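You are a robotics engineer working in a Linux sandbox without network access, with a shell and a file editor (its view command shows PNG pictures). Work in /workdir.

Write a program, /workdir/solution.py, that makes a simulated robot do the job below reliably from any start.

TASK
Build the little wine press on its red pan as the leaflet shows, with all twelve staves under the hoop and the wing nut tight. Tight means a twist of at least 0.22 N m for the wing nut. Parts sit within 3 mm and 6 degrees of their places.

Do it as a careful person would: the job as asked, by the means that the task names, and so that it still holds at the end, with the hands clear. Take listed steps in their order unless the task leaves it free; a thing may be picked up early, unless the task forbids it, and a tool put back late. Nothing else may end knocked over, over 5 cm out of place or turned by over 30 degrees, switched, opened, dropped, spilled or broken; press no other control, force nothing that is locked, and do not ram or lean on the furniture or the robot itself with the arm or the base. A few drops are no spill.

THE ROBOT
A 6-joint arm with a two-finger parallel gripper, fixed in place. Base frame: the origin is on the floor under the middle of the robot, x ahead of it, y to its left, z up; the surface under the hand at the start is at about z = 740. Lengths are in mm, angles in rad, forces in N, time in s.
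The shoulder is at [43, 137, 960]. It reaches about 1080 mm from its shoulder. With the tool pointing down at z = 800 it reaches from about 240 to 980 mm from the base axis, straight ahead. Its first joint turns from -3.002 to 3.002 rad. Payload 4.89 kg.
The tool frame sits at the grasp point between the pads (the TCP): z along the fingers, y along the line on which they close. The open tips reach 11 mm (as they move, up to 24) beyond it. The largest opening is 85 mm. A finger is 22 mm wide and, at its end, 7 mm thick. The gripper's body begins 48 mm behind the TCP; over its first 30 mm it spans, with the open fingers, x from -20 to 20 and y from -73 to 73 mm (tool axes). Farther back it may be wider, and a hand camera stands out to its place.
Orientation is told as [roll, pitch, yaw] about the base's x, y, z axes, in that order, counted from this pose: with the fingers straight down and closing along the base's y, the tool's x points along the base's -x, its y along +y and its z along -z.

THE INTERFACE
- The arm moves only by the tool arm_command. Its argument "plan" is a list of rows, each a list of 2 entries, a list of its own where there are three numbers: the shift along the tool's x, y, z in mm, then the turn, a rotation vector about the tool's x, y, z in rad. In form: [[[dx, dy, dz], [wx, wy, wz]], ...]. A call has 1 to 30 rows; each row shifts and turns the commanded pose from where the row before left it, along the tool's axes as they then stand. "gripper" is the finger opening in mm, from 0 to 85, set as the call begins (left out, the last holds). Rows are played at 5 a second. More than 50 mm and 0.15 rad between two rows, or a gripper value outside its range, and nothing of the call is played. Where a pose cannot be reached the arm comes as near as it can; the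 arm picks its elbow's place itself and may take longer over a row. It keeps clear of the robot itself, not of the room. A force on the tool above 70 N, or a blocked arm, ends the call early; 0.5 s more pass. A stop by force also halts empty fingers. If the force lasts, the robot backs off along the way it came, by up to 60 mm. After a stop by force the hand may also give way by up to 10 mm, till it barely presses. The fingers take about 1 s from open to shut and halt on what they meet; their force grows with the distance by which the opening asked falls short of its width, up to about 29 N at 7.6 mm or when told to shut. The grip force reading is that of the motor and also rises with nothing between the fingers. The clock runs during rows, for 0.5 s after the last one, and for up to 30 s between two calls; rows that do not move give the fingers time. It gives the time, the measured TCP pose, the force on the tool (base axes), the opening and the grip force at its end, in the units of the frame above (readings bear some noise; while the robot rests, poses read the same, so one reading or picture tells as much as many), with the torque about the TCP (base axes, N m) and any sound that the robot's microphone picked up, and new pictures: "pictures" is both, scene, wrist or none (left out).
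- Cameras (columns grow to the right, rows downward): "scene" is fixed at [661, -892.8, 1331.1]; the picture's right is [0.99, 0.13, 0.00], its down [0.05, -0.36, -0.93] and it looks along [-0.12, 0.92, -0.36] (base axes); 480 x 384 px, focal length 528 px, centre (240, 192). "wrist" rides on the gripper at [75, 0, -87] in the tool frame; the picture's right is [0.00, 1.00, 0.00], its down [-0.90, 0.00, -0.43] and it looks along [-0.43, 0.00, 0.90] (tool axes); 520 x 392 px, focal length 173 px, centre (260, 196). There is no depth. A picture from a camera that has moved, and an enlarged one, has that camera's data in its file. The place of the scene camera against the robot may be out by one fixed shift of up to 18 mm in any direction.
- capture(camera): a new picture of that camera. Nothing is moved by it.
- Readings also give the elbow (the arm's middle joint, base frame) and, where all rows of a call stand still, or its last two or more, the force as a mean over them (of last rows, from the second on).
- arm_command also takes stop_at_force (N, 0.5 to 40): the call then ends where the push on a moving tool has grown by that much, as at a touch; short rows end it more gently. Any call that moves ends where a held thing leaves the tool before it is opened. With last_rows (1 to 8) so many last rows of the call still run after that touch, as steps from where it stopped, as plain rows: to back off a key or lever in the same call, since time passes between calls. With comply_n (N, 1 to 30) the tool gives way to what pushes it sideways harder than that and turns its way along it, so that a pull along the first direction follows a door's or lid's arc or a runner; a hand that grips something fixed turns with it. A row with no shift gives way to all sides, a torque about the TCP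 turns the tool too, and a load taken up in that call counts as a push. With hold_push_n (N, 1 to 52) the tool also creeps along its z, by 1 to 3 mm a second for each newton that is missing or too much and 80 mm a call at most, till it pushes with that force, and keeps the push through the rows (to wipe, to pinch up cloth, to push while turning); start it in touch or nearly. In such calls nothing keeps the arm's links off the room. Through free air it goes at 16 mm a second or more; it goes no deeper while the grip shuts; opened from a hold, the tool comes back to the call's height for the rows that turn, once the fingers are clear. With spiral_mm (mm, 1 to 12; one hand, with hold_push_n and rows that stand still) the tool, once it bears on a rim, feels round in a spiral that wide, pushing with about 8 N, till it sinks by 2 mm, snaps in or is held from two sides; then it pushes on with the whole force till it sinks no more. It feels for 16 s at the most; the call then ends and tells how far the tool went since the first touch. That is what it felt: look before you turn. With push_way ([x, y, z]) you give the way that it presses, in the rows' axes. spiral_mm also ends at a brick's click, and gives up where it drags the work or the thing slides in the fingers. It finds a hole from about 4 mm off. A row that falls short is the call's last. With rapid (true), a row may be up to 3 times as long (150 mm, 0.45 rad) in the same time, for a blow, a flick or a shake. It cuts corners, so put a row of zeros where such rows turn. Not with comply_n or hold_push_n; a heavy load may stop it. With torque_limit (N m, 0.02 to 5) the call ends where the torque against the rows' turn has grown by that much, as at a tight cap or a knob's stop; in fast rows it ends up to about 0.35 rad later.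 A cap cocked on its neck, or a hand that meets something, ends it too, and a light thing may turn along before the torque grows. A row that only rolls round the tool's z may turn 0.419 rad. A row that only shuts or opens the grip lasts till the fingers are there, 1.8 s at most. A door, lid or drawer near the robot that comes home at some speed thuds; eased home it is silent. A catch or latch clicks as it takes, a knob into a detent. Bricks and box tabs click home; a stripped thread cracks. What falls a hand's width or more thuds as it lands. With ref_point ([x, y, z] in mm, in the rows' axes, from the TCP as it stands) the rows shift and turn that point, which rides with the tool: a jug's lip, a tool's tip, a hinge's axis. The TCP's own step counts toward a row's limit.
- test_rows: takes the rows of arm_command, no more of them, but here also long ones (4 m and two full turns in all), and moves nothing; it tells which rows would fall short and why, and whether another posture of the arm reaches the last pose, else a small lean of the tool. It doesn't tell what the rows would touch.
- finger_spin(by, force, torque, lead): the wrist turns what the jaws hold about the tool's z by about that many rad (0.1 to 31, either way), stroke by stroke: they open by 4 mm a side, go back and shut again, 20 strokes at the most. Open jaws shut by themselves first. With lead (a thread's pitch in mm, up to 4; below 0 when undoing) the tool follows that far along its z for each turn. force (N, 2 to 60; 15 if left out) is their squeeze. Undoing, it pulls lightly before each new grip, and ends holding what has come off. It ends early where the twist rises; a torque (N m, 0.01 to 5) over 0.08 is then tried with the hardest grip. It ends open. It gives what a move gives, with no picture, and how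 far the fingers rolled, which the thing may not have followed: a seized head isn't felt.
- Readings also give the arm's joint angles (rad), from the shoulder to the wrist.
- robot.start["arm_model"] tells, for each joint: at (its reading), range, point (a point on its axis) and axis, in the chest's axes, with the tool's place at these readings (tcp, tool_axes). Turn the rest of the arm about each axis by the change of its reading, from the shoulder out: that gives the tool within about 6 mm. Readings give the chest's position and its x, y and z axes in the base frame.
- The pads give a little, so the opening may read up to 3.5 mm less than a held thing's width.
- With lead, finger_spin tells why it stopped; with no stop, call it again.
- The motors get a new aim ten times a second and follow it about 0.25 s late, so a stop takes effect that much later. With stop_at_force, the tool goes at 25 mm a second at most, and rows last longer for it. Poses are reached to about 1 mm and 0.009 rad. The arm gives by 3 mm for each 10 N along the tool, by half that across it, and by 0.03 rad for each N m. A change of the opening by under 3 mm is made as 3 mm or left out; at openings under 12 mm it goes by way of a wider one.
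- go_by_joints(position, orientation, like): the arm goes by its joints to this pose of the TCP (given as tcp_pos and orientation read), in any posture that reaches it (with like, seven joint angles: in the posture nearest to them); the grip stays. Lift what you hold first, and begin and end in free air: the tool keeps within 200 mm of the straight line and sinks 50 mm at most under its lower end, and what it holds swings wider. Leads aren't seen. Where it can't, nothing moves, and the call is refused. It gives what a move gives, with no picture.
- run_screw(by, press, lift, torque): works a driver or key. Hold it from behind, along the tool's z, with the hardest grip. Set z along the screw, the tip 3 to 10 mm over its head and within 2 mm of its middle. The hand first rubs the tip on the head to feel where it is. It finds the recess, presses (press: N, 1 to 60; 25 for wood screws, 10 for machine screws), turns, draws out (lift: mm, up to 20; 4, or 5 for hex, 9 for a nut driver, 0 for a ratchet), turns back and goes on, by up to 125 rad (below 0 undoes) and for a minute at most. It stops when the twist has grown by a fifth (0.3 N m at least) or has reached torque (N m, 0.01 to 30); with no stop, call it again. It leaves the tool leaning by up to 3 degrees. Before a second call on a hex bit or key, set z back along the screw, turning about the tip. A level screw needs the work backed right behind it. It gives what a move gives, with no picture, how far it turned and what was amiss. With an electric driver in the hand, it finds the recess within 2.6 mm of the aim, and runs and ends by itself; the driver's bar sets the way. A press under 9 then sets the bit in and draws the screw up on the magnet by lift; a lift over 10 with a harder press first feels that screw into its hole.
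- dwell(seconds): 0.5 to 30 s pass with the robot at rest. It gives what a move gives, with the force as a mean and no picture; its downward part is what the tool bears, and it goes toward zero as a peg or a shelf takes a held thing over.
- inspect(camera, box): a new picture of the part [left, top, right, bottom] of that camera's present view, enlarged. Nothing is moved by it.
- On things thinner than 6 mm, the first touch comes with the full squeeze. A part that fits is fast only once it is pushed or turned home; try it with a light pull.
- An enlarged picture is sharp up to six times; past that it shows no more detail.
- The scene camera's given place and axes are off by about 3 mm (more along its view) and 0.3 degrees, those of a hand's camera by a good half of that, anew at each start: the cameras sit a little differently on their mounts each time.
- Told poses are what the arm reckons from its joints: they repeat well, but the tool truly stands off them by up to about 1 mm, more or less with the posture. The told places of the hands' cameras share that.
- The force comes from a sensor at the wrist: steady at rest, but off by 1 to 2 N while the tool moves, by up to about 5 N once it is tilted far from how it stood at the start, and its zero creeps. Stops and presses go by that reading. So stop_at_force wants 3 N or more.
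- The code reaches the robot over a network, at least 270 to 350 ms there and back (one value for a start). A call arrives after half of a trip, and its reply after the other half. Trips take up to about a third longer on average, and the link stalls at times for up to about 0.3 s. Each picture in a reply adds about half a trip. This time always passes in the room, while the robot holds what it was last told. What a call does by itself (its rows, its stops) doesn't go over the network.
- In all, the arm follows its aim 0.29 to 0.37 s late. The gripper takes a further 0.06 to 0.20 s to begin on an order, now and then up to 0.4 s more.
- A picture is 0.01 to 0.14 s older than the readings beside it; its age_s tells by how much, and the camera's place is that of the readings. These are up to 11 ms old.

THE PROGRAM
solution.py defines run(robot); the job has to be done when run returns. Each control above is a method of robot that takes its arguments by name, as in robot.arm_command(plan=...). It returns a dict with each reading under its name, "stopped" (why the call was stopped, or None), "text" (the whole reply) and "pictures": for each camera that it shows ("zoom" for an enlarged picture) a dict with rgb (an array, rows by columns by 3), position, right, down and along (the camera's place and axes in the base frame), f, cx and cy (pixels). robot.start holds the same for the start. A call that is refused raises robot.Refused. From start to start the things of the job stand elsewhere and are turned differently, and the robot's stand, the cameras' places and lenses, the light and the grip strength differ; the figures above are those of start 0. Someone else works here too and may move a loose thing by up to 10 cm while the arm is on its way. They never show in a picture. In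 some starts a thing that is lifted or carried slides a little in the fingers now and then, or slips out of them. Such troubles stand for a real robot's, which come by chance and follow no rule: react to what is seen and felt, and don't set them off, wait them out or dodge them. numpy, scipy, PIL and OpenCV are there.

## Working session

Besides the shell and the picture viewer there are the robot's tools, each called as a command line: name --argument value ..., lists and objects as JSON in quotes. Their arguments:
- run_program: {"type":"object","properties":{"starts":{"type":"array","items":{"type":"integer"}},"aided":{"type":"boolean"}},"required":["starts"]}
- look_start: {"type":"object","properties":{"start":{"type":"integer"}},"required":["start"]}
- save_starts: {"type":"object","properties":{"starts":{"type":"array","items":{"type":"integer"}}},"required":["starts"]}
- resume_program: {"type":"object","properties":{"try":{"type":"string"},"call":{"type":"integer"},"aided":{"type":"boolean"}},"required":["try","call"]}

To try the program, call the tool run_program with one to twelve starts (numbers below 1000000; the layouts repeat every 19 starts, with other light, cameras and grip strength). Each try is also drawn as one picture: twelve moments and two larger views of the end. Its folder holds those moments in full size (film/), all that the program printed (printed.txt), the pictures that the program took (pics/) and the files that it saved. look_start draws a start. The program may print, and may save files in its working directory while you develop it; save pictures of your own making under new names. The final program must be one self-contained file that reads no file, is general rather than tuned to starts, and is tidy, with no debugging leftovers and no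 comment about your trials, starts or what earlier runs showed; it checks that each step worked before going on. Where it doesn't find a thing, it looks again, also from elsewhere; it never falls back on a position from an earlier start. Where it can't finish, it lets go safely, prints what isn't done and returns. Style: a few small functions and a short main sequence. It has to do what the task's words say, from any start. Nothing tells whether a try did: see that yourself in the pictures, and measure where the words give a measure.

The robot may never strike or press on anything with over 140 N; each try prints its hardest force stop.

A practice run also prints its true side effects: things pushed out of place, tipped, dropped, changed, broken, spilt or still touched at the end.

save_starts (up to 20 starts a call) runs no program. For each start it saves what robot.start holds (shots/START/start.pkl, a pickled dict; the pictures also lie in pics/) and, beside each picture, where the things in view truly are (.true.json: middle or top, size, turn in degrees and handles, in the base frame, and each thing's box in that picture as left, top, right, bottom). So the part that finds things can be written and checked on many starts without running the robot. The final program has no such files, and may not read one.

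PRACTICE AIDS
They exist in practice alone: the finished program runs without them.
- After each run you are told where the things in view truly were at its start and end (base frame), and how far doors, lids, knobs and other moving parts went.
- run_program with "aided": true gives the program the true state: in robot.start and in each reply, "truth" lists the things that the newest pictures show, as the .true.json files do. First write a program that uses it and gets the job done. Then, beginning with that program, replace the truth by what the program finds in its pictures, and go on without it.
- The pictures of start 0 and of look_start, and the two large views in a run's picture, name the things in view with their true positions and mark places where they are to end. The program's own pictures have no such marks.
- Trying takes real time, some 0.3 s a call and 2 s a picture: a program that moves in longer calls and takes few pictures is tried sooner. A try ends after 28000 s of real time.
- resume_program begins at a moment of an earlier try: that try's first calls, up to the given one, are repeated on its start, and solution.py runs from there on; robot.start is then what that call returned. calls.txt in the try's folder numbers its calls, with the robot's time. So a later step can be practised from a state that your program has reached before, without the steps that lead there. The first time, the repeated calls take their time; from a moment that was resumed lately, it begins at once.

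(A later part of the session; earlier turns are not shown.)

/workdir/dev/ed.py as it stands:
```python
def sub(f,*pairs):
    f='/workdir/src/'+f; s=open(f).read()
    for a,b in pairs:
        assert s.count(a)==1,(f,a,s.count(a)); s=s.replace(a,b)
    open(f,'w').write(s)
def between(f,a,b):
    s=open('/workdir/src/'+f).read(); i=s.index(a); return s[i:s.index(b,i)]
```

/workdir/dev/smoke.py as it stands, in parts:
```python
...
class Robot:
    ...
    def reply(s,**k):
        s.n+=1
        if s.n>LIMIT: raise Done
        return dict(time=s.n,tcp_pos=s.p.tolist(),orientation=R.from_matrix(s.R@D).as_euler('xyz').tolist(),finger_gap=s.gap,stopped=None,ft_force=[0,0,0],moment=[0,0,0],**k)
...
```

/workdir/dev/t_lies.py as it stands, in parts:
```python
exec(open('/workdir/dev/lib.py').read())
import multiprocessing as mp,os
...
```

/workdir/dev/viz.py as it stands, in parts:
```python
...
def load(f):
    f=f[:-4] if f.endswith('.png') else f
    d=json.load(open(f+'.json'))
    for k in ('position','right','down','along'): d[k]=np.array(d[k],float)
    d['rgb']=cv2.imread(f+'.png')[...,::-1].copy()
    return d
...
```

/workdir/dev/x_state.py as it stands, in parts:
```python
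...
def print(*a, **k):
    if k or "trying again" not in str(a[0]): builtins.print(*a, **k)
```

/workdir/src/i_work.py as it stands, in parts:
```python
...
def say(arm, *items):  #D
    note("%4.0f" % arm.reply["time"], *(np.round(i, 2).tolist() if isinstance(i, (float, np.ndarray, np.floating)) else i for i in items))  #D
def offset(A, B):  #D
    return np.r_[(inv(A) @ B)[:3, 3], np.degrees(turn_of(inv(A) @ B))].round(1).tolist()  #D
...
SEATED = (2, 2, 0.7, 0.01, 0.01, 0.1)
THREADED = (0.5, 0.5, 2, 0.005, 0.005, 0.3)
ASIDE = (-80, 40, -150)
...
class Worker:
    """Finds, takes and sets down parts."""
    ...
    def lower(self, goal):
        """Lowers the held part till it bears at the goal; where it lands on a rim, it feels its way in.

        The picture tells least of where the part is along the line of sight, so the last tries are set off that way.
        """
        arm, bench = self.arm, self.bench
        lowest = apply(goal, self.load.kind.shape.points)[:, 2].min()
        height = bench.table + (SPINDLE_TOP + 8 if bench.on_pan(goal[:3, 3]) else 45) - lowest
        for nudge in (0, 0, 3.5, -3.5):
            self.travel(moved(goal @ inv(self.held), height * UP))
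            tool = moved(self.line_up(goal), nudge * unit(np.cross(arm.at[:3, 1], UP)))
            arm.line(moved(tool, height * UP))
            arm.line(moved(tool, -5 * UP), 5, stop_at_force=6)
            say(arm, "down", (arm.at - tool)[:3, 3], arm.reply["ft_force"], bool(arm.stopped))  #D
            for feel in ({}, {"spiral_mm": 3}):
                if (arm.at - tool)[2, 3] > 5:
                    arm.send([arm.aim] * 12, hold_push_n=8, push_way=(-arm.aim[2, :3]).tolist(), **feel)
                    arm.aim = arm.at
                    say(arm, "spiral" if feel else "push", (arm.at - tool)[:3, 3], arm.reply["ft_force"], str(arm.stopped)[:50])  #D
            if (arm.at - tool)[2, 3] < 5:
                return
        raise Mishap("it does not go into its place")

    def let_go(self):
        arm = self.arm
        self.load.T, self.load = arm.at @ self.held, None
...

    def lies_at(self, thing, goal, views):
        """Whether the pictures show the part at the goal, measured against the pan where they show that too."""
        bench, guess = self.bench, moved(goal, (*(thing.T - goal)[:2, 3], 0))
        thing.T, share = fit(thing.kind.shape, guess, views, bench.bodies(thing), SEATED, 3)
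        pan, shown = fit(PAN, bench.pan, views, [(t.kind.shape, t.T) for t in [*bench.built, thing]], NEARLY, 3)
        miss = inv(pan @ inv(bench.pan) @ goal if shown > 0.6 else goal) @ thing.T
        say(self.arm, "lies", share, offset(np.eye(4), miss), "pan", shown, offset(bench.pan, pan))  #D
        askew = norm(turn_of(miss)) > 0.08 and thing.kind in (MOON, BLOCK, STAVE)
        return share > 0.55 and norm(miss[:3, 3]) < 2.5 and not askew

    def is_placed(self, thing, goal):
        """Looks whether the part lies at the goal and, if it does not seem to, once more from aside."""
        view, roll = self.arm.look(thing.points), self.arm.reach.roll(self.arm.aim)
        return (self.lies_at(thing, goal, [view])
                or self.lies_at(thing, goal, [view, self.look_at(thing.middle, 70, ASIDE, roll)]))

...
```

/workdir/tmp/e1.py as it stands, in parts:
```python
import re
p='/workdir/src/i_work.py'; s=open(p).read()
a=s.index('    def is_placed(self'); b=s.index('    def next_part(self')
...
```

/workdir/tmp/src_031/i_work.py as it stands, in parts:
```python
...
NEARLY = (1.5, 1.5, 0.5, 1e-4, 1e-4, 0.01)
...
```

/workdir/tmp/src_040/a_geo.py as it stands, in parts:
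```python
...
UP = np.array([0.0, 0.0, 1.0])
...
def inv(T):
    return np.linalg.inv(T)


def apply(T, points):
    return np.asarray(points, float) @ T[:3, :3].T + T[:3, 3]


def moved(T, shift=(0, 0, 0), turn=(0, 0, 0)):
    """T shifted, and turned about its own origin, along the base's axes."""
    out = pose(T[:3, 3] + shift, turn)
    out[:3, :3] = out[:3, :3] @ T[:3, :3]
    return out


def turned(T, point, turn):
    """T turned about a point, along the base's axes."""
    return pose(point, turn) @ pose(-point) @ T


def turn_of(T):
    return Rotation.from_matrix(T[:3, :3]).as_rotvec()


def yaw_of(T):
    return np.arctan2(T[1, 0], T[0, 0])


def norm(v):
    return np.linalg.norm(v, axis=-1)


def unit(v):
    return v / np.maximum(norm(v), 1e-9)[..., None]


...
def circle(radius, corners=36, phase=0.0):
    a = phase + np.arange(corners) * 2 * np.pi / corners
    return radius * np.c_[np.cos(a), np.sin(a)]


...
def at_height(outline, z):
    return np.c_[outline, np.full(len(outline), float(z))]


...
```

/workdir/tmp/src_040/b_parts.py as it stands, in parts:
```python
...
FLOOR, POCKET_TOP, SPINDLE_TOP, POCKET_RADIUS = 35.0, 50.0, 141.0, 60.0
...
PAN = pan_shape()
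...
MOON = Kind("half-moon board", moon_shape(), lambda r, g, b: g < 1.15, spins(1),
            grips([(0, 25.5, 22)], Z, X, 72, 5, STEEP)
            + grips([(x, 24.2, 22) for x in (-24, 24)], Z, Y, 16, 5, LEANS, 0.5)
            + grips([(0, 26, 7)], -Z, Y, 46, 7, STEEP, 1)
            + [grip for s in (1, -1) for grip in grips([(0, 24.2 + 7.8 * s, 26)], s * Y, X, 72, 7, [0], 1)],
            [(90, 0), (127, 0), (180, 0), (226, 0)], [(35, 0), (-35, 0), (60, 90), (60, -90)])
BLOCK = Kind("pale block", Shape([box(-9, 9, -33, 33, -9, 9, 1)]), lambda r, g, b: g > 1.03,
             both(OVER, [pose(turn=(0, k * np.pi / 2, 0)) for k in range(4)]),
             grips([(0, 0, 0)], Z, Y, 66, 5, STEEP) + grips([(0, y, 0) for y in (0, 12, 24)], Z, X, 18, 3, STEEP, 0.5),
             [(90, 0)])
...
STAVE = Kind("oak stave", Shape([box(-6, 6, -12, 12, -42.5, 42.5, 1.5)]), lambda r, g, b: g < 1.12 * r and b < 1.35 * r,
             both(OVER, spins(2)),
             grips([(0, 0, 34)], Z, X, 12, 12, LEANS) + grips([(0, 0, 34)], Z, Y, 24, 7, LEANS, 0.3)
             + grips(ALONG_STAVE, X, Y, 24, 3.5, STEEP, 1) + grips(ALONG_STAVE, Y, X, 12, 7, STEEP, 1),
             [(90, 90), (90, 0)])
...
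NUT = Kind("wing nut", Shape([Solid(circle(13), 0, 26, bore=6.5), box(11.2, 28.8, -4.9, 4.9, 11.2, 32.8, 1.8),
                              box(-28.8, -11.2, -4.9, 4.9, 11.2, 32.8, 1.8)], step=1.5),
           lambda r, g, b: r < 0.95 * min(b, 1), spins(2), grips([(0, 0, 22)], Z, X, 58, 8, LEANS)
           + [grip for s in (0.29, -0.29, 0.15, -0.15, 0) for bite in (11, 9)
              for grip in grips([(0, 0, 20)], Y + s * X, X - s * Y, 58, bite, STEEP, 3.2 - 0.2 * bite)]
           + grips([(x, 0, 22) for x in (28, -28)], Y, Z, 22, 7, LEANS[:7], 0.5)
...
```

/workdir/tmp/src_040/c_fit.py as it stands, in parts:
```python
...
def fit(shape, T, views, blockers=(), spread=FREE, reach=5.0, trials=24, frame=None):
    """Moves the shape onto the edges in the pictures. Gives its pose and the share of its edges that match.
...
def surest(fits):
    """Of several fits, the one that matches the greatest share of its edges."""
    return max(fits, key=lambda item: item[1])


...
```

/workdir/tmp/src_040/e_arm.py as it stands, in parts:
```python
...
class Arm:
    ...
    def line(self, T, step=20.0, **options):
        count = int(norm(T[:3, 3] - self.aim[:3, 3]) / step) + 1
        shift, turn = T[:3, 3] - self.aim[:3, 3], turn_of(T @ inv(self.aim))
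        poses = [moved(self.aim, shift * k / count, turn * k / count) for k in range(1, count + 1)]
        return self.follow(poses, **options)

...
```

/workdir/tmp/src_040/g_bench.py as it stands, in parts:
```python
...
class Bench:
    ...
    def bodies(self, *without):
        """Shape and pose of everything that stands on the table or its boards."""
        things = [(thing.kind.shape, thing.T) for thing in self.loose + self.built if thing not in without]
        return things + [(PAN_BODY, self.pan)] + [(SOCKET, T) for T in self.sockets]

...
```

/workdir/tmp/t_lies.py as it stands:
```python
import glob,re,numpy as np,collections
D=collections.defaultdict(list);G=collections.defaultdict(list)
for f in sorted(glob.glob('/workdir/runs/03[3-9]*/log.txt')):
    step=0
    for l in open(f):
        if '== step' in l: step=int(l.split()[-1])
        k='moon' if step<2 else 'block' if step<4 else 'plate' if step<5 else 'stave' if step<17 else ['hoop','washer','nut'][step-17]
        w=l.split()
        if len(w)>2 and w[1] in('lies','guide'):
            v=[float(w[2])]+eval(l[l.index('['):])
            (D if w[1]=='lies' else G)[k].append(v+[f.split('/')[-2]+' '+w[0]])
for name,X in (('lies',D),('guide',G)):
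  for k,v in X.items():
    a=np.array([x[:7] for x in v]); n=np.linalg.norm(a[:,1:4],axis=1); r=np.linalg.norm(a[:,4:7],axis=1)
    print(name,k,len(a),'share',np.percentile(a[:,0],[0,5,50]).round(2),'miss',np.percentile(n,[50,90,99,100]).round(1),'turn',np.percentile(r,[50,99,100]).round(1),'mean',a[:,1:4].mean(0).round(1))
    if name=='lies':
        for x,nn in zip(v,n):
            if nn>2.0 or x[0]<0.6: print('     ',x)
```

View /workdir/tmp/a.png

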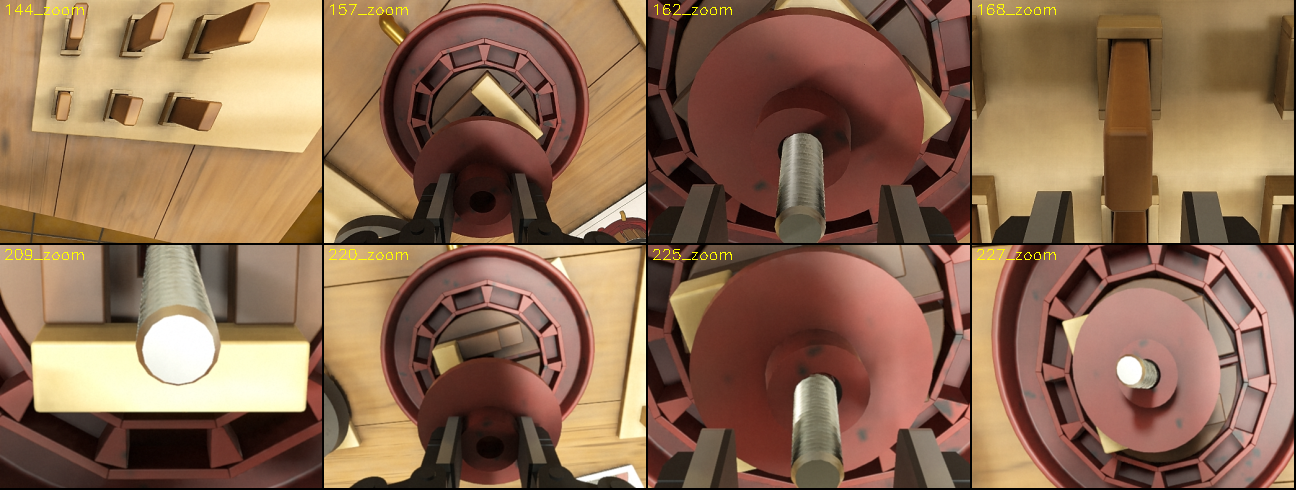

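```bash
cd /workdir && cat > tmp/t_down.py <<'EOF'
import glob,numpy as np,collections
D=collections.defaultdict(list)
for f in sorted(glob.glob('/workdir/runs/03[6-9]*/log.txt')):
    step=0;final=False;first=True
    for l in open(f):
        if '== step' in l: step=int(l.split()[-1])
        k='moon' if step<2 else 'block' if step<4 else 'plate' if step<5 else 'stave' if step<17 else ['hoop','washer','nut'][step-17]
        w=l.split()
        if len(w)>2 and w[1]=='plan': final=w[2]=='True';first=True
        if len(w)>2 and w[1]=='held': held=l.strip()
        if len(w)>2 and w[1]=='down' and final and first:
            first=False;D[k].append((eval(l[l.index('['):l.index(']')+1])[2],f.split('/')[-2],held))
for k,v in D.items():
    print(k,len(v),'high',sum(x[0]>5 for x in v))
    if k in('moon','block'):
        for x in v:
            if x[0]>2.5: print('    ',x)
EOF
python3 tmp/t_down.py; grep -n "def turned" -A4 src/a_geo.py; grep -n "def moved" -A6 src/a_geo.py
```

```text
moon 54 high 3
     (15.4, '036_start133', '182 held 0.81 0.84 gap 72.0 [-1.7, -0.2, 7.1, 0.1, -0.2, 0.0]')
     (5.1, '038_start152', '277 held 0.83 0.85 gap 72.0 [0.1, 0.0, 2.1, -0.1, 0.1, 0.1]')
     (5.41, '039_start152', '428 held 0.8 0.85 gap 72.0 [0.2, 0.1, 2.3, 0.1, 0.2, -0.2]')
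block 52 high 1
     (3.43, '036_start135', '231 held 0.82 0.84 gap 66.1 [0.0, -0.1, 0.2, 0.0, 0.0, 0.0]')
     (3.03, '036_start137', '335 held 0.77 0.8 gap 17.9 [-0.5, -0.2, 1.7, 0.1, -0.0, -0.1]')
     (4.31, '036_start141', '235 held 0.8 0.86 gap 66.1 [0.0, 0.0, -0.2, 0.0, -0.0, -0.0]')
     (5.21, '036_start141', '266 held 0.79 0.88 gap 66.1 [-0.0, 0.1, -0.1, -0.0, -0.0, 0.0]')
     (3.79, '036_start142', '193 held 0.76 0.85 gap 66.1 [0.0, -0.0, -0.3, 0.0, 0.0, -0.0]')
     (3.55, '038_start145', '301 held 0.76 0.81 gap 65.9 [-0.2, 0.0, -0.3, -0.0, -0.0, 0.0]')
     (2.78, '038_start150', '281 held 0.79 0.82 gap 66.0 [0.1, -0.1, 0.6, 0.0, 0.0, 0.0]')
     (3.28, '038_start152', '345 held 0.73 0.75 gap 66.0 [-0.1, -0.0, -0.2, -0.0, -0.0, 0.0]')
     (3.67, '038_start153', '301 held 0.78 0.82 gap 66.0 [-0.1, -0.1, 0.0, 0.1, -0.0, -0.1]')
     (3.17, '038_start154', '227 held 0.79 0.83 gap 65.9 [0.2, 0.2, 1.1, -0.0, 0.0, -0.0]')
plate 25 high 0
stave 277 high 48
hoop 23 high 0
washer 22 high 0
nut 22 high 0
59:def turned(T, point, turn):
60-    """T turned about a point, along the base's axes."""
61-    return pose(point, turn) @ pose(-point) @ T
62-
63-
52:def moved(T, shift=(0, 0, 0), turn=(0, 0, 0)):
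53-    """T shifted, and turned about its own origin, along the base's axes."""
54-    out = pose(T[:3, 3] + shift, turn)
55-    out[:3, :3] = out[:3, :3] @ T[:3, :3]
56-    return out
57-
58-
```

```bash
cd /workdir && cat > tmp/e2.py <<'EOF'
import sys; sys.path.insert(0,'/workdir/dev')
from ed import sub,between
f='i_work.py'
sub(f,(between(f,'    def lies_at(self','    def is_placed(self'),'''    def lies_at(self, thing, goal, views):
        """Whether the pictures show the part level at the goal, measured against the pan where they show that too."""
        bench, shape, guess = self.bench, thing.kind.shape, moved(goal, (*(thing.T - goal)[:2, 3], 0))
        tips = at_height(circle(min(0.25, 8 / shape.radius), 4, yaw_of(bench.pan)), 0)
        starts = [moved(turned(guess, apply(guess, shape.middle), tip), 2 * UP) for tip in tips]
        perched = surest(fit(shape, T, views, bench.bodies(thing), PERCHED, 4, 40) for T in starts)
        seated = fit(shape, guess, views, bench.bodies(thing), SEATED, 3)
        thing.T, share = perched if perched[1] > seated[1] + 0.15 else seated
        pan, shown = fit(PAN, bench.pan, views, [(t.kind.shape, t.T) for t in [*bench.built, thing]], NEARLY, 3)
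        miss = inv(pan @ inv(bench.pan) @ goal if shown > 0.6 else goal) @ thing.T
        say(self.arm, "lies", share, offset(np.eye(4), miss), "pan", shown, offset(bench.pan, pan), seated[1], perched[1])  #D
        askew = norm(turn_of(miss) * (1, 1, thing.kind in (MOON, BLOCK, STAVE))) > 0.08 and thing.kind is not NUT
        return share > 0.55 and norm(miss[:3, 3]) < 2.5 and not askew

'''),
('THREADED = (','PERCHED = (3, 3, 2, 0.1, 0.1, 0.1)\nTHREADED = ('),
('''so the last tries are set off that way.
        """
        arm, bench = self.arm, self.bench
''','''so the last tries are set off that way.
        A block comes down well clear of the raised pads and then slides up beside them.
        """
        arm, bench, on_pan = self.arm, self.bench, self.bench.on_pan(goal[:3, 3])
'''),
('''(SPINDLE_TOP + 8 if bench.on_pan(goal[:3, 3]) else 45) - lowest
''','''(SPINDLE_TOP + 8 if on_pan else 45) - lowest
        slide = 3.5 * unit((bench.pan - goal)[:3, 3] * (1, 1, 0)) if on_pan and self.load.kind is BLOCK else np.zeros(3)
'''),
('nudge * unit(np.cross(arm.at[:3, 1], UP)))','nudge * unit(np.cross(arm.at[:3, 1], UP)) - slide)'),
('''            if (arm.at - tool)[2, 3] < 5:
                return
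''','''            if (arm.at - tool)[2, 3] < 5:
                if slide.any():
                    arm.line(moved(arm.aim, slide), 0.7, stop_at_force=4)
                    say(arm, "slid", (arm.at - tool)[:3, 3] @ unit(slide), arm.reply["ft_force"], bool(arm.stopped))  #D
                return
'''))
EOF
python3 tmp/e2.py && grep -n "def circle" -A4 src/a_geo.py && python3 dev/t_lies.py | cut -c1-200 | grep -v "start131.*stave"
```

```text
91:def circle(radius, corners=36, phase=0.0):
92-    a = phase + np.arange(corners) * 2 * np.pi / corners
93-    return radius * np.c_[np.cos(a), np.sin(a)]
94-
95-
hoop 25 old [0.6 1.  2.2] new [0.7 1.1 2.4] pan share [0.58 0.67 0.7 ] false 0
half-moon board 66 old [1.1 1.5 2.7] new [1.2 1.5 7.3] pan share [0.83 0.92 0.94] false 0
red plate 32 old [0.7 0.8 1.1] new [0.5 1.5 2.7] pan share [0.8  0.86 0.89] false 0
wing nut 26 old [0.3 1.4 2.5] new [0.2 1.1 2. ] pan share [0.52 0.61 0.74] false 0
brass washer 23 old [0.4 0.9 1.3] new [0.4 0.8 0.9] pan share [0.72 0.74 0.78] false 0
pale block 63 old [0.7 1.2 1.7] new [0.6 1.3 2.3] pan share [0.79 0.89 0.93] false 46
oak stave 98 old [0.8 4.5 5. ] new [0.9 3.  3.7] pan share [0.46 0.5  0.76] false 0
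035_start126 327.0 pale block [0.59, 1.5, 0.5, 0.3] False False [(0.92, [0.2, 0.3, 2.1], -0.1, 0.9), (0.92, [0.2, 0.3, 2.1], -0.1, 0.9)]
035_start126 432.0 red plate [0.63, 0.0, 0.6, 0.5] False False [(0.87, [0.5, 0.5, 2.6], 0.7, 0.88), (0.87, [0.5, 0.5, 2.6], 0.7, 0.88)]
035_start127 399.0 pale block [0.42, 0.8, -0.5, 0.4] False False [(0.89, [-0.2, -0.5, 2.1], 0.1, 0.93), (0.89, [0.1, -0.4, 1.9], -0.0, 0.89)]
035_start128 354.0 pale block [0.61, -0.3, 0.3, 0.2] False False [(0.91, [0.4, 0.3, 1.5], 0.2, 0.95), (0.91, [0.4, 0.3, 1.5], 0.2, 0.95)]
035_start130 339.0 red plate [0.61, -0.6, 0.6, 0.1] False False [(0.86, [-1.7, -0.3, -1.2], -0.3, 0.92), (0.86, [-1.7, -0.3, -1.2], -0.3, 0.92)]
035_start131 482.0 red plate [0.54, -0.5, -0.6, 0.1] False False [(0.85, [0.8, -0.5, -1.2], 0.1, 0.9), (0.75, [1.0, -0.0, -1.9], 0.6, 0.87)]
035_start131 513.0 red plate [0.57, -0.5, -0.5, 0.1] False False [(0.85, [0.8, -0.4, -1.3], 0.2, 0.89), (0.85, [0.8, -0.4, -1.3], 0.2, 0.89)]
035_start131 5636.0 wing nut [0.65, 1.3, -2.1, 0.2] True None [(0.88, [0.4, -0.2, 1.9], -0.1, 0.55)]
035_start131 5663.0 wing nut [0.68, 1.2, -2.1, 0.2] True None [(0.89, [0.3, -0.1, 1.8], -0.3, 0.54)]
036_start141 246.0 pale block [0.41, 0.2, -0.6, 0.1] False False [(0.91, [0.4, -0.4, 2.2], 0.2, 0.88), (0.92, [0.7, -0.4, 1.9], 0.2, 0.9)]
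038_start145 312.0 pale block [0.56, 0.6, 0.3, 0.1] False False [(0.9, [-0.5, 0.2, 1.4], 1.1, 0.91), (0.9, [-0.5, 0.2, 1.4], 1.1, 0.91)]
038_start145 533.0 oak stave [0.6, -0.7, -4.9, 0.0] True None [(0.88, [-0.5, 0.5, -0.5], -0.2, 0.77)]
038_start152 292.0 half-moon board [0.47, 0.7, 2.4, 1.0] False False [(0.85, [0.5, -1.8, 7.1], 0.2, 0.92), (0.74, [0.6, -2.0, 7.8], 0.1, 0.89)]
```

```bash
cd /workdir && cat > tmp/e3.py <<'EOF'
import sys; sys.path.insert(0,'/workdir/dev')
from ed import sub,between
sub('i_work.py',('        seated = fit(shape, guess, views, bench.bodies(thing), SEATED, 3)\n','        seated = surest(fit(shape, T, views, bench.bodies(thing), SEATED, 3) for T in (guess, goal))\n'))
EOF
python3 tmp/e3.py; cat > dev/x_five.py <<'EOF'

STEPS = STEPS[:5]
Worker.tighten = lambda self: None
EOF
dev/build.sh dev/x_state.py && python3 dev/smoke.py; dev/build.sh dev/x_state.py dev/x_five.py
```

```text
1614 solution.py
  59 grip 72.0 [0.0, 0.0, 0.0, 0.0, -0.0, 0.0]
  61 held 0.75 0.79 gap 72.0 [-1.4, 0.5, 6.8, -0.3, -0.2, 0.1]
  61 guide 0.88 [0.3, 0.4, -0.4, -0.0, -0.0, -0.0]
  64 down [0.0, 0.0, -5.0] [0, 0, 0] False
  66 lies 0.77 [-0.0, -0.1, -0.4, -0.2, -0.1, 0.0] pan 0.92 [0.2, 0.6, 0.1, -0.0, 0.0, -0.0] 0.77 0.82
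  66 == step 2
  68 seen pale block 0.85 [-0.6, 0.1, -0.0, 0.2, 0.4, 0.2]
  68 MISHAP the fingers find no room round it
smoke ok
1617 solution.py
```

run_program --starts '[160,126,127,135,141,142,145,152,153,154]'

```text
start 160: the program ran to its end; ended at 350 s after 146 calls; force stops 0; side effects: none; picture: runs/041_start160/film.png
truly, at the start (base frame, mm): press pan middle [487.0, 458.0, 810.0], turned 88.0 degrees; oak stave middle [294.0, 832.0, 792.0], turned -44.0 degrees; oak stave middle [340.0, 786.0, 792.0], turned -44.0 degrees; oak stave middle [387.0, 741.0, 792.0], turned -44.0 degrees; oak stave middle [433.0, 695.0, 792.0], turned -44.0 degrees; oak stave middle [248.0, 785.0, 792.0], turned -44.0 degrees; oak stave middle [295.0, 740.0, 792.0], turned -44.0 degrees; oak stave middle [341.0, 694.0, 792.0], turned -44.0 degrees; oak stave middle [388.0, 649.0, 792.0], turned -44.0 degrees; oak stave middle [203.0, 739.0, 792.0], turned -44.0 degrees; oak stave middle [249.0, 693.0, 792.0], turned -44.0 degrees; oak stave middle [296.0, 648.0, 792.0], turned -44.0 degrees; oak stave middle [342.0, 602.0, 792.0], turned -44.0 degrees; half-moon board middle [571.0, 172.0, 766.0], turned -19.0 degrees; pale block middle [120.0, 656.0, 759.0], turned -62.0 degrees; half-moon board middle [667.0, 98.0, 766.0], turned -76.0 degrees
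truly, at the end (base frame, mm): press pan middle [487.0, 458.0, 810.0], turned 88.0 degrees; oak stave middle [294.0, 832.0, 792.0], turned -44.0 degrees; oak stave middle [340.0, 786.0, 792.0], turned -44.0 degrees; oak stave middle [387.0, 741.0, 792.0], turned -44.0 degrees; oak stave middle [433.0, 695.0, 792.0], turned -44.0 degrees; oak stave middle [248.0, 785.0, 792.0], turned -44.0 degrees; oak stave middle [295.0, 740.0, 792.0], turned -44.0 degrees; oak stave middle [341.0, 694.0, 792.0], turned -44.0 degrees; oak stave middle [388.0, 649.0, 792.0], turned -44.0 degrees; oak stave middle [203.0, 739.0, 792.0], turned -44.0 degrees; oak stave middle [249.0, 693.0, 792.0], turned -44.0 degrees; oak stave middle [296.0, 648.0, 792.0], turned -44.0 degrees; oak stave middle [342.0, 602.0, 792.0], turned -44.0 degrees; half-moon board middle [445.0, 459.0, 791.0], turned 87.0 degrees; pale block middle [473.0, 485.0, 812.0], turned -92.0 degrees; half-moon board middle [498.0, 458.0, 791.0], turned -92.0 degrees

start 126: the program ran to its end; ended at 295 s after 118 calls; force stops 0; side effects: none; picture: runs/041_start126/film.png
truly, at the start (base frame, mm): press pan middle [606.0, -224.0, 810.0], turned -22.0 degrees; oak stave middle [950.0, -10.0, 792.0], turned -137.0 degrees; oak stave middle [903.0, -55.0, 792.0], turned -137.0 degrees; oak stave middle [855.0, -99.0, 792.0], turned -137.0 degrees; oak stave middle [808.0, -143.0, 792.0], turned -137.0 degrees; oak stave middle [906.0, 37.0, 792.0], turned -137.0 degrees; oak stave middle [858.0, -7.0, 792.0], turned -137.0 degrees; oak stave middle [811.0, -51.0, 792.0], turned -137.0 degrees; oak stave middle [763.0, -96.0, 792.0], turned -137.0 degrees; oak stave middle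 [861.0, 85.0, 792.0], turned -137.0 degrees; oak stave middle [814.0, 41.0, 792.0], turned -137.0 degrees; oak stave middle [766.0, -4.0, 792.0], turned -137.0 degrees; oak stave middle [719.0, -48.0, 792.0], turned -137.0 degrees; half-moon board middle [350.0, -289.0, 766.0], turned -137.0 degrees; pale block middle [794.0, 77.0, 759.0], turned -54.0 degrees; half-moon board middle [169.0, -403.0, 764.0], turned -11.0 degrees
truly, at the end (base frame, mm): press pan middle [606.0, -224.0, 810.0], turned -22.0 degrees; oak stave middle [950.0, -10.0, 792.0], turned -137.0 degrees; oak stave middle [903.0, -55.0, 792.0], turned -137.0 degrees; oak stave middle [855.0, -99.0, 792.0], turned -137.0 degrees; oak stave middle [808.0, -143.0, 792.0], turned -137.0 degrees; oak stave middle [906.0, 37.0, 792.0], turned -137.0 degrees; oak stave middle [858.0, -7.0, 792.0], turned -137.0 degrees; oak stave middle [811.0, -51.0, 792.0], turned -137.0 degrees; oak stave middle [763.0, -96.0, 792.0], turned -137.0 degrees; oak stave middle [861.0, 85.0, 792.0], turned -137.0 degrees; oak stave middle [814.0, 41.0, 792.0], turned -137.0 degrees; oak stave middle [766.0, -4.0, 792.0], turned -137.0 degrees; oak stave middle [719.0, -48.0, 792.0], turned -137.0 degrees; half-moon board middle [623.0, -186.0, 791.0], turned -22.0 degrees; pale block middle [637.0, -220.0, 812.0], turned 158.0 degrees; half-moon board middle [603.0, -234.0, 791.0], turned 158.0 degrees

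start 127: the program ran to its end; ended at 290 s after 121 calls; force stops 0; side effects: none; picture: runs/041_start127/film.png
truly, at the start (base frame, mm): press pan middle [623.0, -300.0, 810.0], turned -54.0 degrees; oak stave middle [965.0, -90.0, 792.0], turned -138.0 degrees; oak stave middle [917.0, -133.0, 792.0], turned -138.0 degrees; oak stave middle [869.0, -177.0, 792.0], turned -138.0 degrees; oak stave middle [821.0, -221.0, 792.0], turned -138.0 degrees; oak stave middle [922.0, -41.0, 792.0], turned -138.0 degrees; oak stave middle [874.0, -85.0, 792.0], turned -138.0 degrees; oak stave middle [825.0, -129.0, 792.0], turned -138.0 degrees; oak stave middle [777.0, -173.0, 792.0], turned -138.0 degrees; oak stave middle [878.0, 7.0, 792.0], turned -138.0 degrees; oak stave middle [830.0, -37.0, 792.0], turned -138.0 degrees; oak stave middle [782.0, -81.0, 792.0], turned -138.0 degrees; oak stave middle [734.0, -124.0, 792.0], turned -138.0 degrees; half-moon board middle [281.0, -410.0, 766.0], turned 128.0 degrees; pale block middle [770.0, 124.0, 758.0], turned -117.0 degrees; half-moon board middle [202.0, -455.0, 766.0], turned 131.0 degrees
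truly, at the end (base frame, mm): press pan middle [623.0, -300.0, 810.0], turned -54.0 degrees; oak stave middle [965.0, -90.0, 792.0], turned -138.0 degrees; oak stave middle [917.0, -133.0, 792.0], turned -138.0 degrees; oak stave middle [869.0, -177.0, 792.0], turned -138.0 degrees; oak stave middle [821.0, -221.0, 792.0], turned -138.0 degrees; oak stave middle [922.0, -41.0, 792.0], turned -138.0 degrees; oak stave middle [874.0, -85.0, 792.0], turned -138.0 degrees; oak stave middle [825.0, -129.0, 792.0], turned -138.0 degrees; oak stave middle [777.0, -173.0, 792.0], turned -138.0 degrees; oak stave middle [878.0, 7.0, 792.0], turned -138.0 degrees; oak stave middle [830.0, -37.0, 792.0], turned -138.0 degrees; oak stave middle [782.0, -81.0, 792.0], turned -138.0 degrees; oak stave middle [734.0, -124.0, 792.0], turned -138.0 degrees; half-moon board middle [657.0, -276.0, 791.0], turned -54.0 degrees; pale block middle [650.0, -313.0, 812.0], turned 126.0 degrees; half-moon board middle [614.0, -307.0, 791.0], turned 126.0 degrees

start 135: the program ran to its end; ended at 317 s after 133 calls; force stops 0; side effects: none; picture: runs/041_start135/film.png
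truly, at the start (base frame, mm): press pan middle [627.0, -148.0, 810.0], turned 96.0 degrees; oak stave middle [746.0, 268.0, 792.0], turned -92.0 degrees; oak stave middle [744.0, 204.0, 792.0], turned -92.0 degrees; oak stave middle [742.0, 139.0, 792.0], turned -92.0 degrees; oak stave middle [740.0, 74.0, 792.0], turned -92.0 degrees; oak stave middle [681.0, 270.0, 792.0], turned -92.0 degrees; oak stave middle [679.0, 205.0, 792.0], turned -92.0 degrees; oak stave middle [677.0, 141.0, 792.0], turned -92.0 degrees; oak stave middle [675.0, 76.0, 792.0], turned -92.0 degrees; oak stave middle [616.0, 272.0, 792.0], turned -92.0 degrees; oak stave middle [614.0, 207.0, 792.0], turned -92.0 degrees; oak stave middle [612.0, 142.0, 792.0], turned -92.0 degrees; oak stave middle [610.0, 77.0, 792.0], turned -92.0 degrees; half-moon board middle [469.0, -375.0, 766.0], turned 152.0 degrees; pale block middle [558.0, 143.0, 759.0], turned -6.0 degrees; half-moon board middle [458.0, -526.0, 765.0], turned -109.0 degrees
truly, at the end (base frame, mm): press pan middle [627.0, -148.0, 810.0], turned 96.0 degrees; oak stave middle [746.0, 268.0, 792.0], turned -92.0 degrees; oak stave middle [744.0, 204.0, 792.0], turned -92.0 degrees; oak stave middle [742.0, 139.0, 792.0], turned -92.0 degrees; oak stave middle [740.0, 74.0, 792.0], turned -92.0 degrees; oak stave middle [681.0, 270.0, 792.0], turned -92.0 degrees; oak stave middle [679.0, 205.0, 792.0], turned -92.0 degrees; oak stave middle [677.0, 141.0, 792.0], turned -92.0 degrees; oak stave middle [675.0, 76.0, 792.0], turned -92.0 degrees; oak stave middle [616.0, 272.0, 792.0], turned -92.0 degrees; oak stave middle [614.0, 207.0, 792.0], turned -92.0 degrees; oak stave middle [612.0, 142.0, 792.0], turned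 -92.0 degrees; oak stave middle [610.0, 77.0, 792.0], turned -92.0 degrees; half-moon board middle [586.0, -152.0, 791.0], turned 96.0 degrees; pale block middle [616.0, -177.0, 812.0], turned 96.0 degrees; half-moon board middle [639.0, -147.0, 791.0], turned -84.0 degrees

start 141: the program ran to its end; ended at 287 s after 117 calls; force stops 0; side effects: none; picture: runs/041_start141/film.png
truly, at the start (base frame, mm): press pan middle [487.0, 458.0, 810.0], turned 88.0 degrees; oak stave middle [294.0, 832.0, 792.0], turned -44.0 degrees; oak stave middle [340.0, 786.0, 792.0], turned -44.0 degrees; oak stave middle [387.0, 741.0, 792.0], turned -44.0 degrees; oak stave middle [433.0, 695.0, 792.0], turned -44.0 degrees; oak stave middle [248.0, 785.0, 792.0], turned -44.0 degrees; oak stave middle [295.0, 740.0, 792.0], turned -44.0 degrees; oak stave middle [341.0, 694.0, 792.0], turned -44.0 degrees; oak stave middle [388.0, 649.0, 792.0], turned -44.0 degrees; oak stave middle [203.0, 739.0, 792.0], turned -44.0 degrees; oak stave middle [249.0, 693.0, 792.0], turned -44.0 degrees; oak stave middle [296.0, 648.0, 792.0], turned -44.0 degrees; oak stave middle [342.0, 602.0, 792.0], turned -44.0 degrees; half-moon board middle [571.0, 172.0, 766.0], turned -19.0 degrees; pale block middle [120.0, 656.0, 759.0], turned -62.0 degrees; half-moon board middle [667.0, 98.0, 766.0], turned -76.0 degrees
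truly, at the end (base frame, mm): press pan middle [487.0, 458.0, 810.0], turned 88.0 degrees; oak stave middle [294.0, 832.0, 792.0], turned -44.0 degrees; oak stave middle [340.0, 786.0, 792.0], turned -44.0 degrees; oak stave middle [387.0, 741.0, 792.0], turned -44.0 degrees; oak stave middle [433.0, 695.0, 792.0], turned -44.0 degrees; oak stave middle [248.0, 785.0, 792.0], turned -44.0 degrees; oak stave middle [295.0, 740.0, 792.0], turned -44.0 degrees; oak stave middle [341.0, 694.0, 792.0], turned -44.0 degrees; oak stave middle [388.0, 649.0, 792.0], turned -44.0 degrees; oak stave middle [203.0, 739.0, 792.0], turned -44.0 degrees; oak stave middle [249.0, 693.0, 792.0], turned -44.0 degrees; oak stave middle [296.0, 648.0, 792.0], turned -44.0 degrees; oak stave middle [342.0, 602.0, 792.0], turned -44.0 degrees; half-moon board middle [445.0, 460.0, 791.0], turned 87.0 degrees; pale block middle [474.0, 485.0, 812.0], turned -92.0 degrees; half-moon board middle [499.0, 458.0, 791.0], turned -92.0 degrees

start 142: the program ran to its end; ended at 284 s after 117 calls; force stops 0; side effects: none; picture: runs/041_start142/film.png
truly, at the start (base frame, mm): press pan middle [595.0, -16.0, 810.0], turned -76.0 degrees; oak stave middle [728.0, 390.0, 792.0], turned -86.0 degrees; oak stave middle [733.0, 326.0, 792.0], turned -86.0 degrees; oak stave middle [738.0, 261.0, 792.0], turned -86.0 degrees; oak stave middle [743.0, 196.0, 792.0], turned -86.0 degrees; oak stave middle [663.0, 385.0, 792.0], turned -86.0 degrees; oak stave middle [668.0, 321.0, 792.0], turned -86.0 degrees; oak stave middle [673.0, 256.0, 792.0], turned -86.0 degrees; oak stave middle [678.0, 191.0, 792.0], turned -86.0 degrees; oak stave middle [598.0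, 381.0, 792.0], turned -86.0 degrees; oak stave middle [603.0, 316.0, 792.0], turned -86.0 degrees; oak stave middle [608.0, 251.0, 792.0], turned -86.0 degrees; oak stave middle [613.0, 186.0, 792.0], turned -86.0 degrees; half-moon board middle [465.0, -296.0, 766.0], turned 11.0 degrees; pale block middle [500.0, 438.0, 749.0], turned -98.0 degrees; half-moon board middle [491.0, -454.0, 766.0], turned 153.0 degrees
truly, at the end (base frame, mm): press pan middle [595.0, -16.0, 810.0], turned -76.0 degrees; oak stave middle [728.0, 390.0, 792.0], turned -86.0 degrees; oak stave middle [733.0, 326.0, 792.0], turned -86.0 degrees; oak stave middle [738.0, 261.0, 792.0], turned -86.0 degrees; oak stave middle [743.0, 196.0, 792.0], turned -86.0 degrees; oak stave middle [663.0, 385.0, 792.0], turned -86.0 degrees; oak stave middle [668.0, 321.0, 792.0], turned -86.0 degrees; oak stave middle [673.0, 256.0, 792.0], turned -86.0 degrees; oak stave middle [678.0, 191.0, 792.0], turned -86.0 degrees; oak stave middle [598.0, 381.0, 792.0], turned -86.0 degrees; oak stave middle [603.0, 316.0, 792.0], turned -86.0 degrees; oak stave middle [608.0, 251.0, 792.0], turned -86.0 degrees; oak stave middle [613.0, 186.0, 792.0], turned -86.0 degrees; half-moon board middle [635.0, -6.0, 791.0], turned -76.0 degrees; pale block middle [615.0, -39.0, 812.0], turned -38.0 degrees; half-moon board middle [584.0, -19.0, 791.0], turned 103.0 degrees

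start 145: the program ran to its end; ended at 293 s after 118 calls; force stops 0; side effects: none; picture: runs/041_start145/film.png
truly, at the start (base frame, mm): press pan middle [606.0, -224.0, 810.0], turned -22.0 degrees; oak stave middle [950.0, -10.0, 792.0], turned -137.0 degrees; oak stave middle [903.0, -55.0, 792.0], turned -137.0 degrees; oak stave middle [855.0, -99.0, 792.0], turned -137.0 degrees; oak stave middle [808.0, -143.0, 792.0], turned -137.0 degrees; oak stave middle [906.0, 37.0, 792.0], turned -137.0 degrees; oak stave middle [858.0, -7.0, 792.0], turned -137.0 degrees; oak stave middle [811.0, -51.0, 792.0], turned -137.0 degrees; oak stave middle [763.0, -96.0, 792.0], turned -137.0 degrees; oak stave middle [861.0, 85.0, 792.0], turned -137.0 degrees; oak stave middle [814.0, 41.0, 792.0], turned -137.0 degrees; oak stave middle [766.0, -4.0, 792.0], turned -137.0 degrees; oak stave middle [719.0, -48.0, 792.0], turned -137.0 degrees; half-moon board middle [350.0, -289.0, 766.0], turned -137.0 degrees; pale block middle [794.0, 77.0, 759.0], turned -54.0 degrees; half-moon board middle [169.0, -403.0, 764.0], turned -11.0 degrees
truly, at the end (base frame, mm): press pan middle [606.0, -224.0, 810.0], turned -22.0 degrees; oak stave middle [950.0, -10.0, 792.0], turned -137.0 degrees; oak stave middle [903.0, -55.0, 792.0], turned -137.0 degrees; oak stave middle [855.0, -99.0, 792.0], turned -137.0 degrees; oak stave middle [808.0, -143.0, 792.0], turned -137.0 degrees; oak stave middle [906.0, 37.0, 792.0], turned -137.0 degrees; oak stave middle [858.0, -7.0, 792.0], turned -137.0 degrees; oak stave middle [811.0, -51.0, 792.0], turned -137.0 degrees; oak stave middle [763.0, -96.0, 792.0], turned -137.0 degrees; oak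 stave middle [861.0, 85.0, 792.0], turned -137.0 degrees; oak stave middle [814.0, 41.0, 792.0], turned -137.0 degrees; oak stave middle [766.0, -4.0, 792.0], turned -137.0 degrees; oak stave middle [719.0, -48.0, 792.0], turned -137.0 degrees; half-moon board middle [622.0, -186.0, 791.0], turned -22.0 degrees; pale block middle [637.0, -220.0, 812.0], turned 158.0 degrees; half-moon board middle [602.0, -235.0, 791.0], turned 158.0 degrees

start 152: the program ran to its end; ended at 300 s after 119 calls; force stops 0; side effects: none; picture: runs/041_start152/film.png
truly, at the start (base frame, mm): press pan middle [513.0, 454.0, 810.0], turned 129.0 degrees; oak stave middle [276.0, 797.0, 792.0], turned -49.0 degrees; oak stave middle [319.0, 748.0, 792.0], turned -49.0 degrees; oak stave middle [362.0, 699.0, 792.0], turned -49.0 degrees; oak stave middle [404.0, 650.0, 792.0], turned -49.0 degrees; oak stave middle [227.0, 754.0, 792.0], turned -49.0 degrees; oak stave middle [270.0, 705.0, 792.0], turned -49.0 degrees; oak stave middle [313.0, 656.0, 792.0], turned -49.0 degrees; oak stave middle [356.0, 607.0, 792.0], turned -49.0 degrees; oak stave middle [178.0, 711.0, 792.0], turned -49.0 degrees; oak stave middle [221.0, 662.0, 792.0], turned -49.0 degrees; oak stave middle [264.0, 613.0, 792.0], turned -49.0 degrees; oak stave middle [307.0, 564.0, 792.0], turned -49.0 degrees; half-moon board middle [545.0, 165.0, 766.0], turned -41.0 degrees; pale block middle [202.0, 599.0, 759.0], turned -171.0 degrees; half-moon board middle [679.0, 32.0, 766.0], turned 125.0 degrees
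truly, at the end (base frame, mm): press pan middle [513.0, 454.0, 810.0], turned 129.0 degrees; oak stave middle [276.0, 797.0, 792.0], turned -49.0 degrees; oak stave middle [319.0, 748.0, 792.0], turned -49.0 degrees; oak stave middle [362.0, 699.0, 792.0], turned -49.0 degrees; oak stave middle [404.0, 650.0, 792.0], turned -49.0 degrees; oak stave middle [227.0, 754.0, 792.0], turned -49.0 degrees; oak stave middle [270.0, 705.0, 792.0], turned -49.0 degrees; oak stave middle [313.0, 656.0, 792.0], turned -49.0 degrees; oak stave middle [356.0, 607.0, 792.0], turned -49.0 degrees; oak stave middle [178.0, 711.0, 792.0], turned -49.0 degrees; oak stave middle [221.0, 662.0, 792.0], turned -49.0 degrees; oak stave middle [264.0, 613.0, 792.0], turned -49.0 degrees; oak stave middle [307.0, 564.0, 792.0], turned -49.0 degrees; half-moon board middle [480.0, 427.0, 791.0], turned 129.0 degrees; pale block middle [518.0, 425.0, 812.0], turned -51.0 degrees; half-moon board middle [521.0, 461.0, 791.0], turned -51.0 degrees

start 153: the program ran to its end; ended at 273 s after 114 calls; force stops 0; side effects: none; picture: runs/041_start153/film.png
truly, at the start (base frame, mm): press pan middle [388.0, -541.0, 810.0], turned 143.0 degrees; oak stave middle [766.0, -368.0, 792.0], turned -138.0 degrees; oak stave middle [718.0, -411.0, 792.0], turned -138.0 degrees; oak stave middle [670.0, -455.0, 792.0], turned -138.0 degrees; oak stave middle [622.0, -499.0, 792.0], turned -138.0 degrees; oak stave middle [722.0, -320.0, 792.0], turned -138.0 degrees; oak stave middle [674.0, -363.0, 792.0], turned -138.0 degrees; oak stave middle [626.0, -407.0, 792.0], turned -138.0 degrees; oak stave middle [578.0, -451.0, 792.0], turned -138.0 degrees; oak stave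 middle [679.0, -272.0, 792.0], turned -138.0 degrees; oak stave middle [631.0, -315.0, 792.0], turned -138.0 degrees; oak stave middle [583.0, -359.0, 792.0], turned -138.0 degrees; oak stave middle [535.0, -403.0, 792.0], turned -138.0 degrees; half-moon board middle [152.0, -678.0, 766.0], turned -128.0 degrees; pale block middle [624.0, -190.0, 759.0], turned -19.0 degrees; half-moon board middle [71.0, -780.0, 766.0], turned -128.0 degrees
truly, at the end (base frame, mm): press pan middle [388.0, -541.0, 810.0], turned 143.0 degrees; oak stave middle [766.0, -368.0, 792.0], turned -138.0 degrees; oak stave middle [718.0, -411.0, 792.0], turned -138.0 degrees; oak stave middle [670.0, -455.0, 792.0], turned -138.0 degrees; oak stave middle [622.0, -499.0, 792.0], turned -138.0 degrees; oak stave middle [722.0, -320.0, 792.0], turned -138.0 degrees; oak stave middle [674.0, -363.0, 792.0], turned -138.0 degrees; oak stave middle [626.0, -407.0, 792.0], turned -138.0 degrees; oak stave middle [578.0, -451.0, 792.0], turned -138.0 degrees; oak stave middle [679.0, -272.0, 792.0], turned -138.0 degrees; oak stave middle [631.0, -315.0, 792.0], turned -138.0 degrees; oak stave middle [583.0, -359.0, 792.0], turned -138.0 degrees; oak stave middle [535.0, -403.0, 792.0], turned -138.0 degrees; half-moon board middle [363.0, -574.0, 791.0], turned 143.0 degrees; pale block middle [358.0, -537.0, 812.0], turned -37.0 degrees; half-moon board middle [394.0, -532.0, 791.0], turned -38.0 degrees

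start 154: the program ran to its end; ended at 277 s after 115 calls; force stops 0; side effects: none; picture: runs/041_start154/film.png
truly, at the start (base frame, mm): press pan middle [627.0, -148.0, 810.0], turned 96.0 degrees; oak stave middle [746.0, 268.0, 792.0], turned -92.0 degrees; oak stave middle [744.0, 204.0, 792.0], turned -92.0 degrees; oak stave middle [742.0, 139.0, 792.0], turned -92.0 degrees; oak stave middle [740.0, 74.0, 792.0], turned -92.0 degrees; oak stave middle [681.0, 270.0, 792.0], turned -92.0 degrees; oak stave middle [679.0, 205.0, 792.0], turned -92.0 degrees; oak stave middle [677.0, 141.0, 792.0], turned -92.0 degrees; oak stave middle [675.0, 76.0, 792.0], turned -92.0 degrees; oak stave middle [616.0, 272.0, 792.0], turned -92.0 degrees; oak stave middle [614.0, 207.0, 792.0], turned -92.0 degrees; oak stave middle [612.0, 142.0, 792.0], turned -92.0 degrees; oak stave middle [610.0, 77.0, 792.0], turned -92.0 degrees; half-moon board middle [469.0, -375.0, 766.0], turned 152.0 degrees; pale block middle [558.0, 143.0, 759.0], turned -6.0 degrees; half-moon board middle [458.0, -526.0, 765.0], turned -109.0 degrees
truly, at the end (base frame, mm): press pan middle [627.0, -148.0, 810.0], turned 96.0 degrees; oak stave middle [746.0, 269.0, 792.0], turned -92.0 degrees; oak stave middle [744.0, 204.0, 792.0], turned -92.0 degrees; oak stave middle [742.0, 139.0, 792.0], turned -92.0 degrees; oak stave middle [740.0, 74.0, 792.0], turned -92.0 degrees; oak stave middle [681.0, 270.0, 792.0], turned -92.0 degrees; oak stave middle [679.0, 205.0, 792.0], turned -92.0 degrees; oak stave middle [677.0, 141.0, 792.0], turned -92.0 degrees; oak stave middle [675.0, 76.0, 792.0], turned -92.0 degrees; oak stave middle [616.0, 272.0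, 792.0], turned -92.0 degrees; oak stave middle [614.0, 207.0, 792.0], turned -92.0 degrees; oak stave middle [612.0, 142.0, 792.0], turned -92.0 degrees; oak stave middle [610.0, 77.0, 792.0], turned -92.0 degrees; half-moon board middle [586.0, -152.0, 791.0], turned 96.0 degrees; pale block middle [615.0, -176.0, 812.0], turned 96.0 degrees; half-moon board middle [639.0, -147.0, 791.0], turned -84.0 degrees
```

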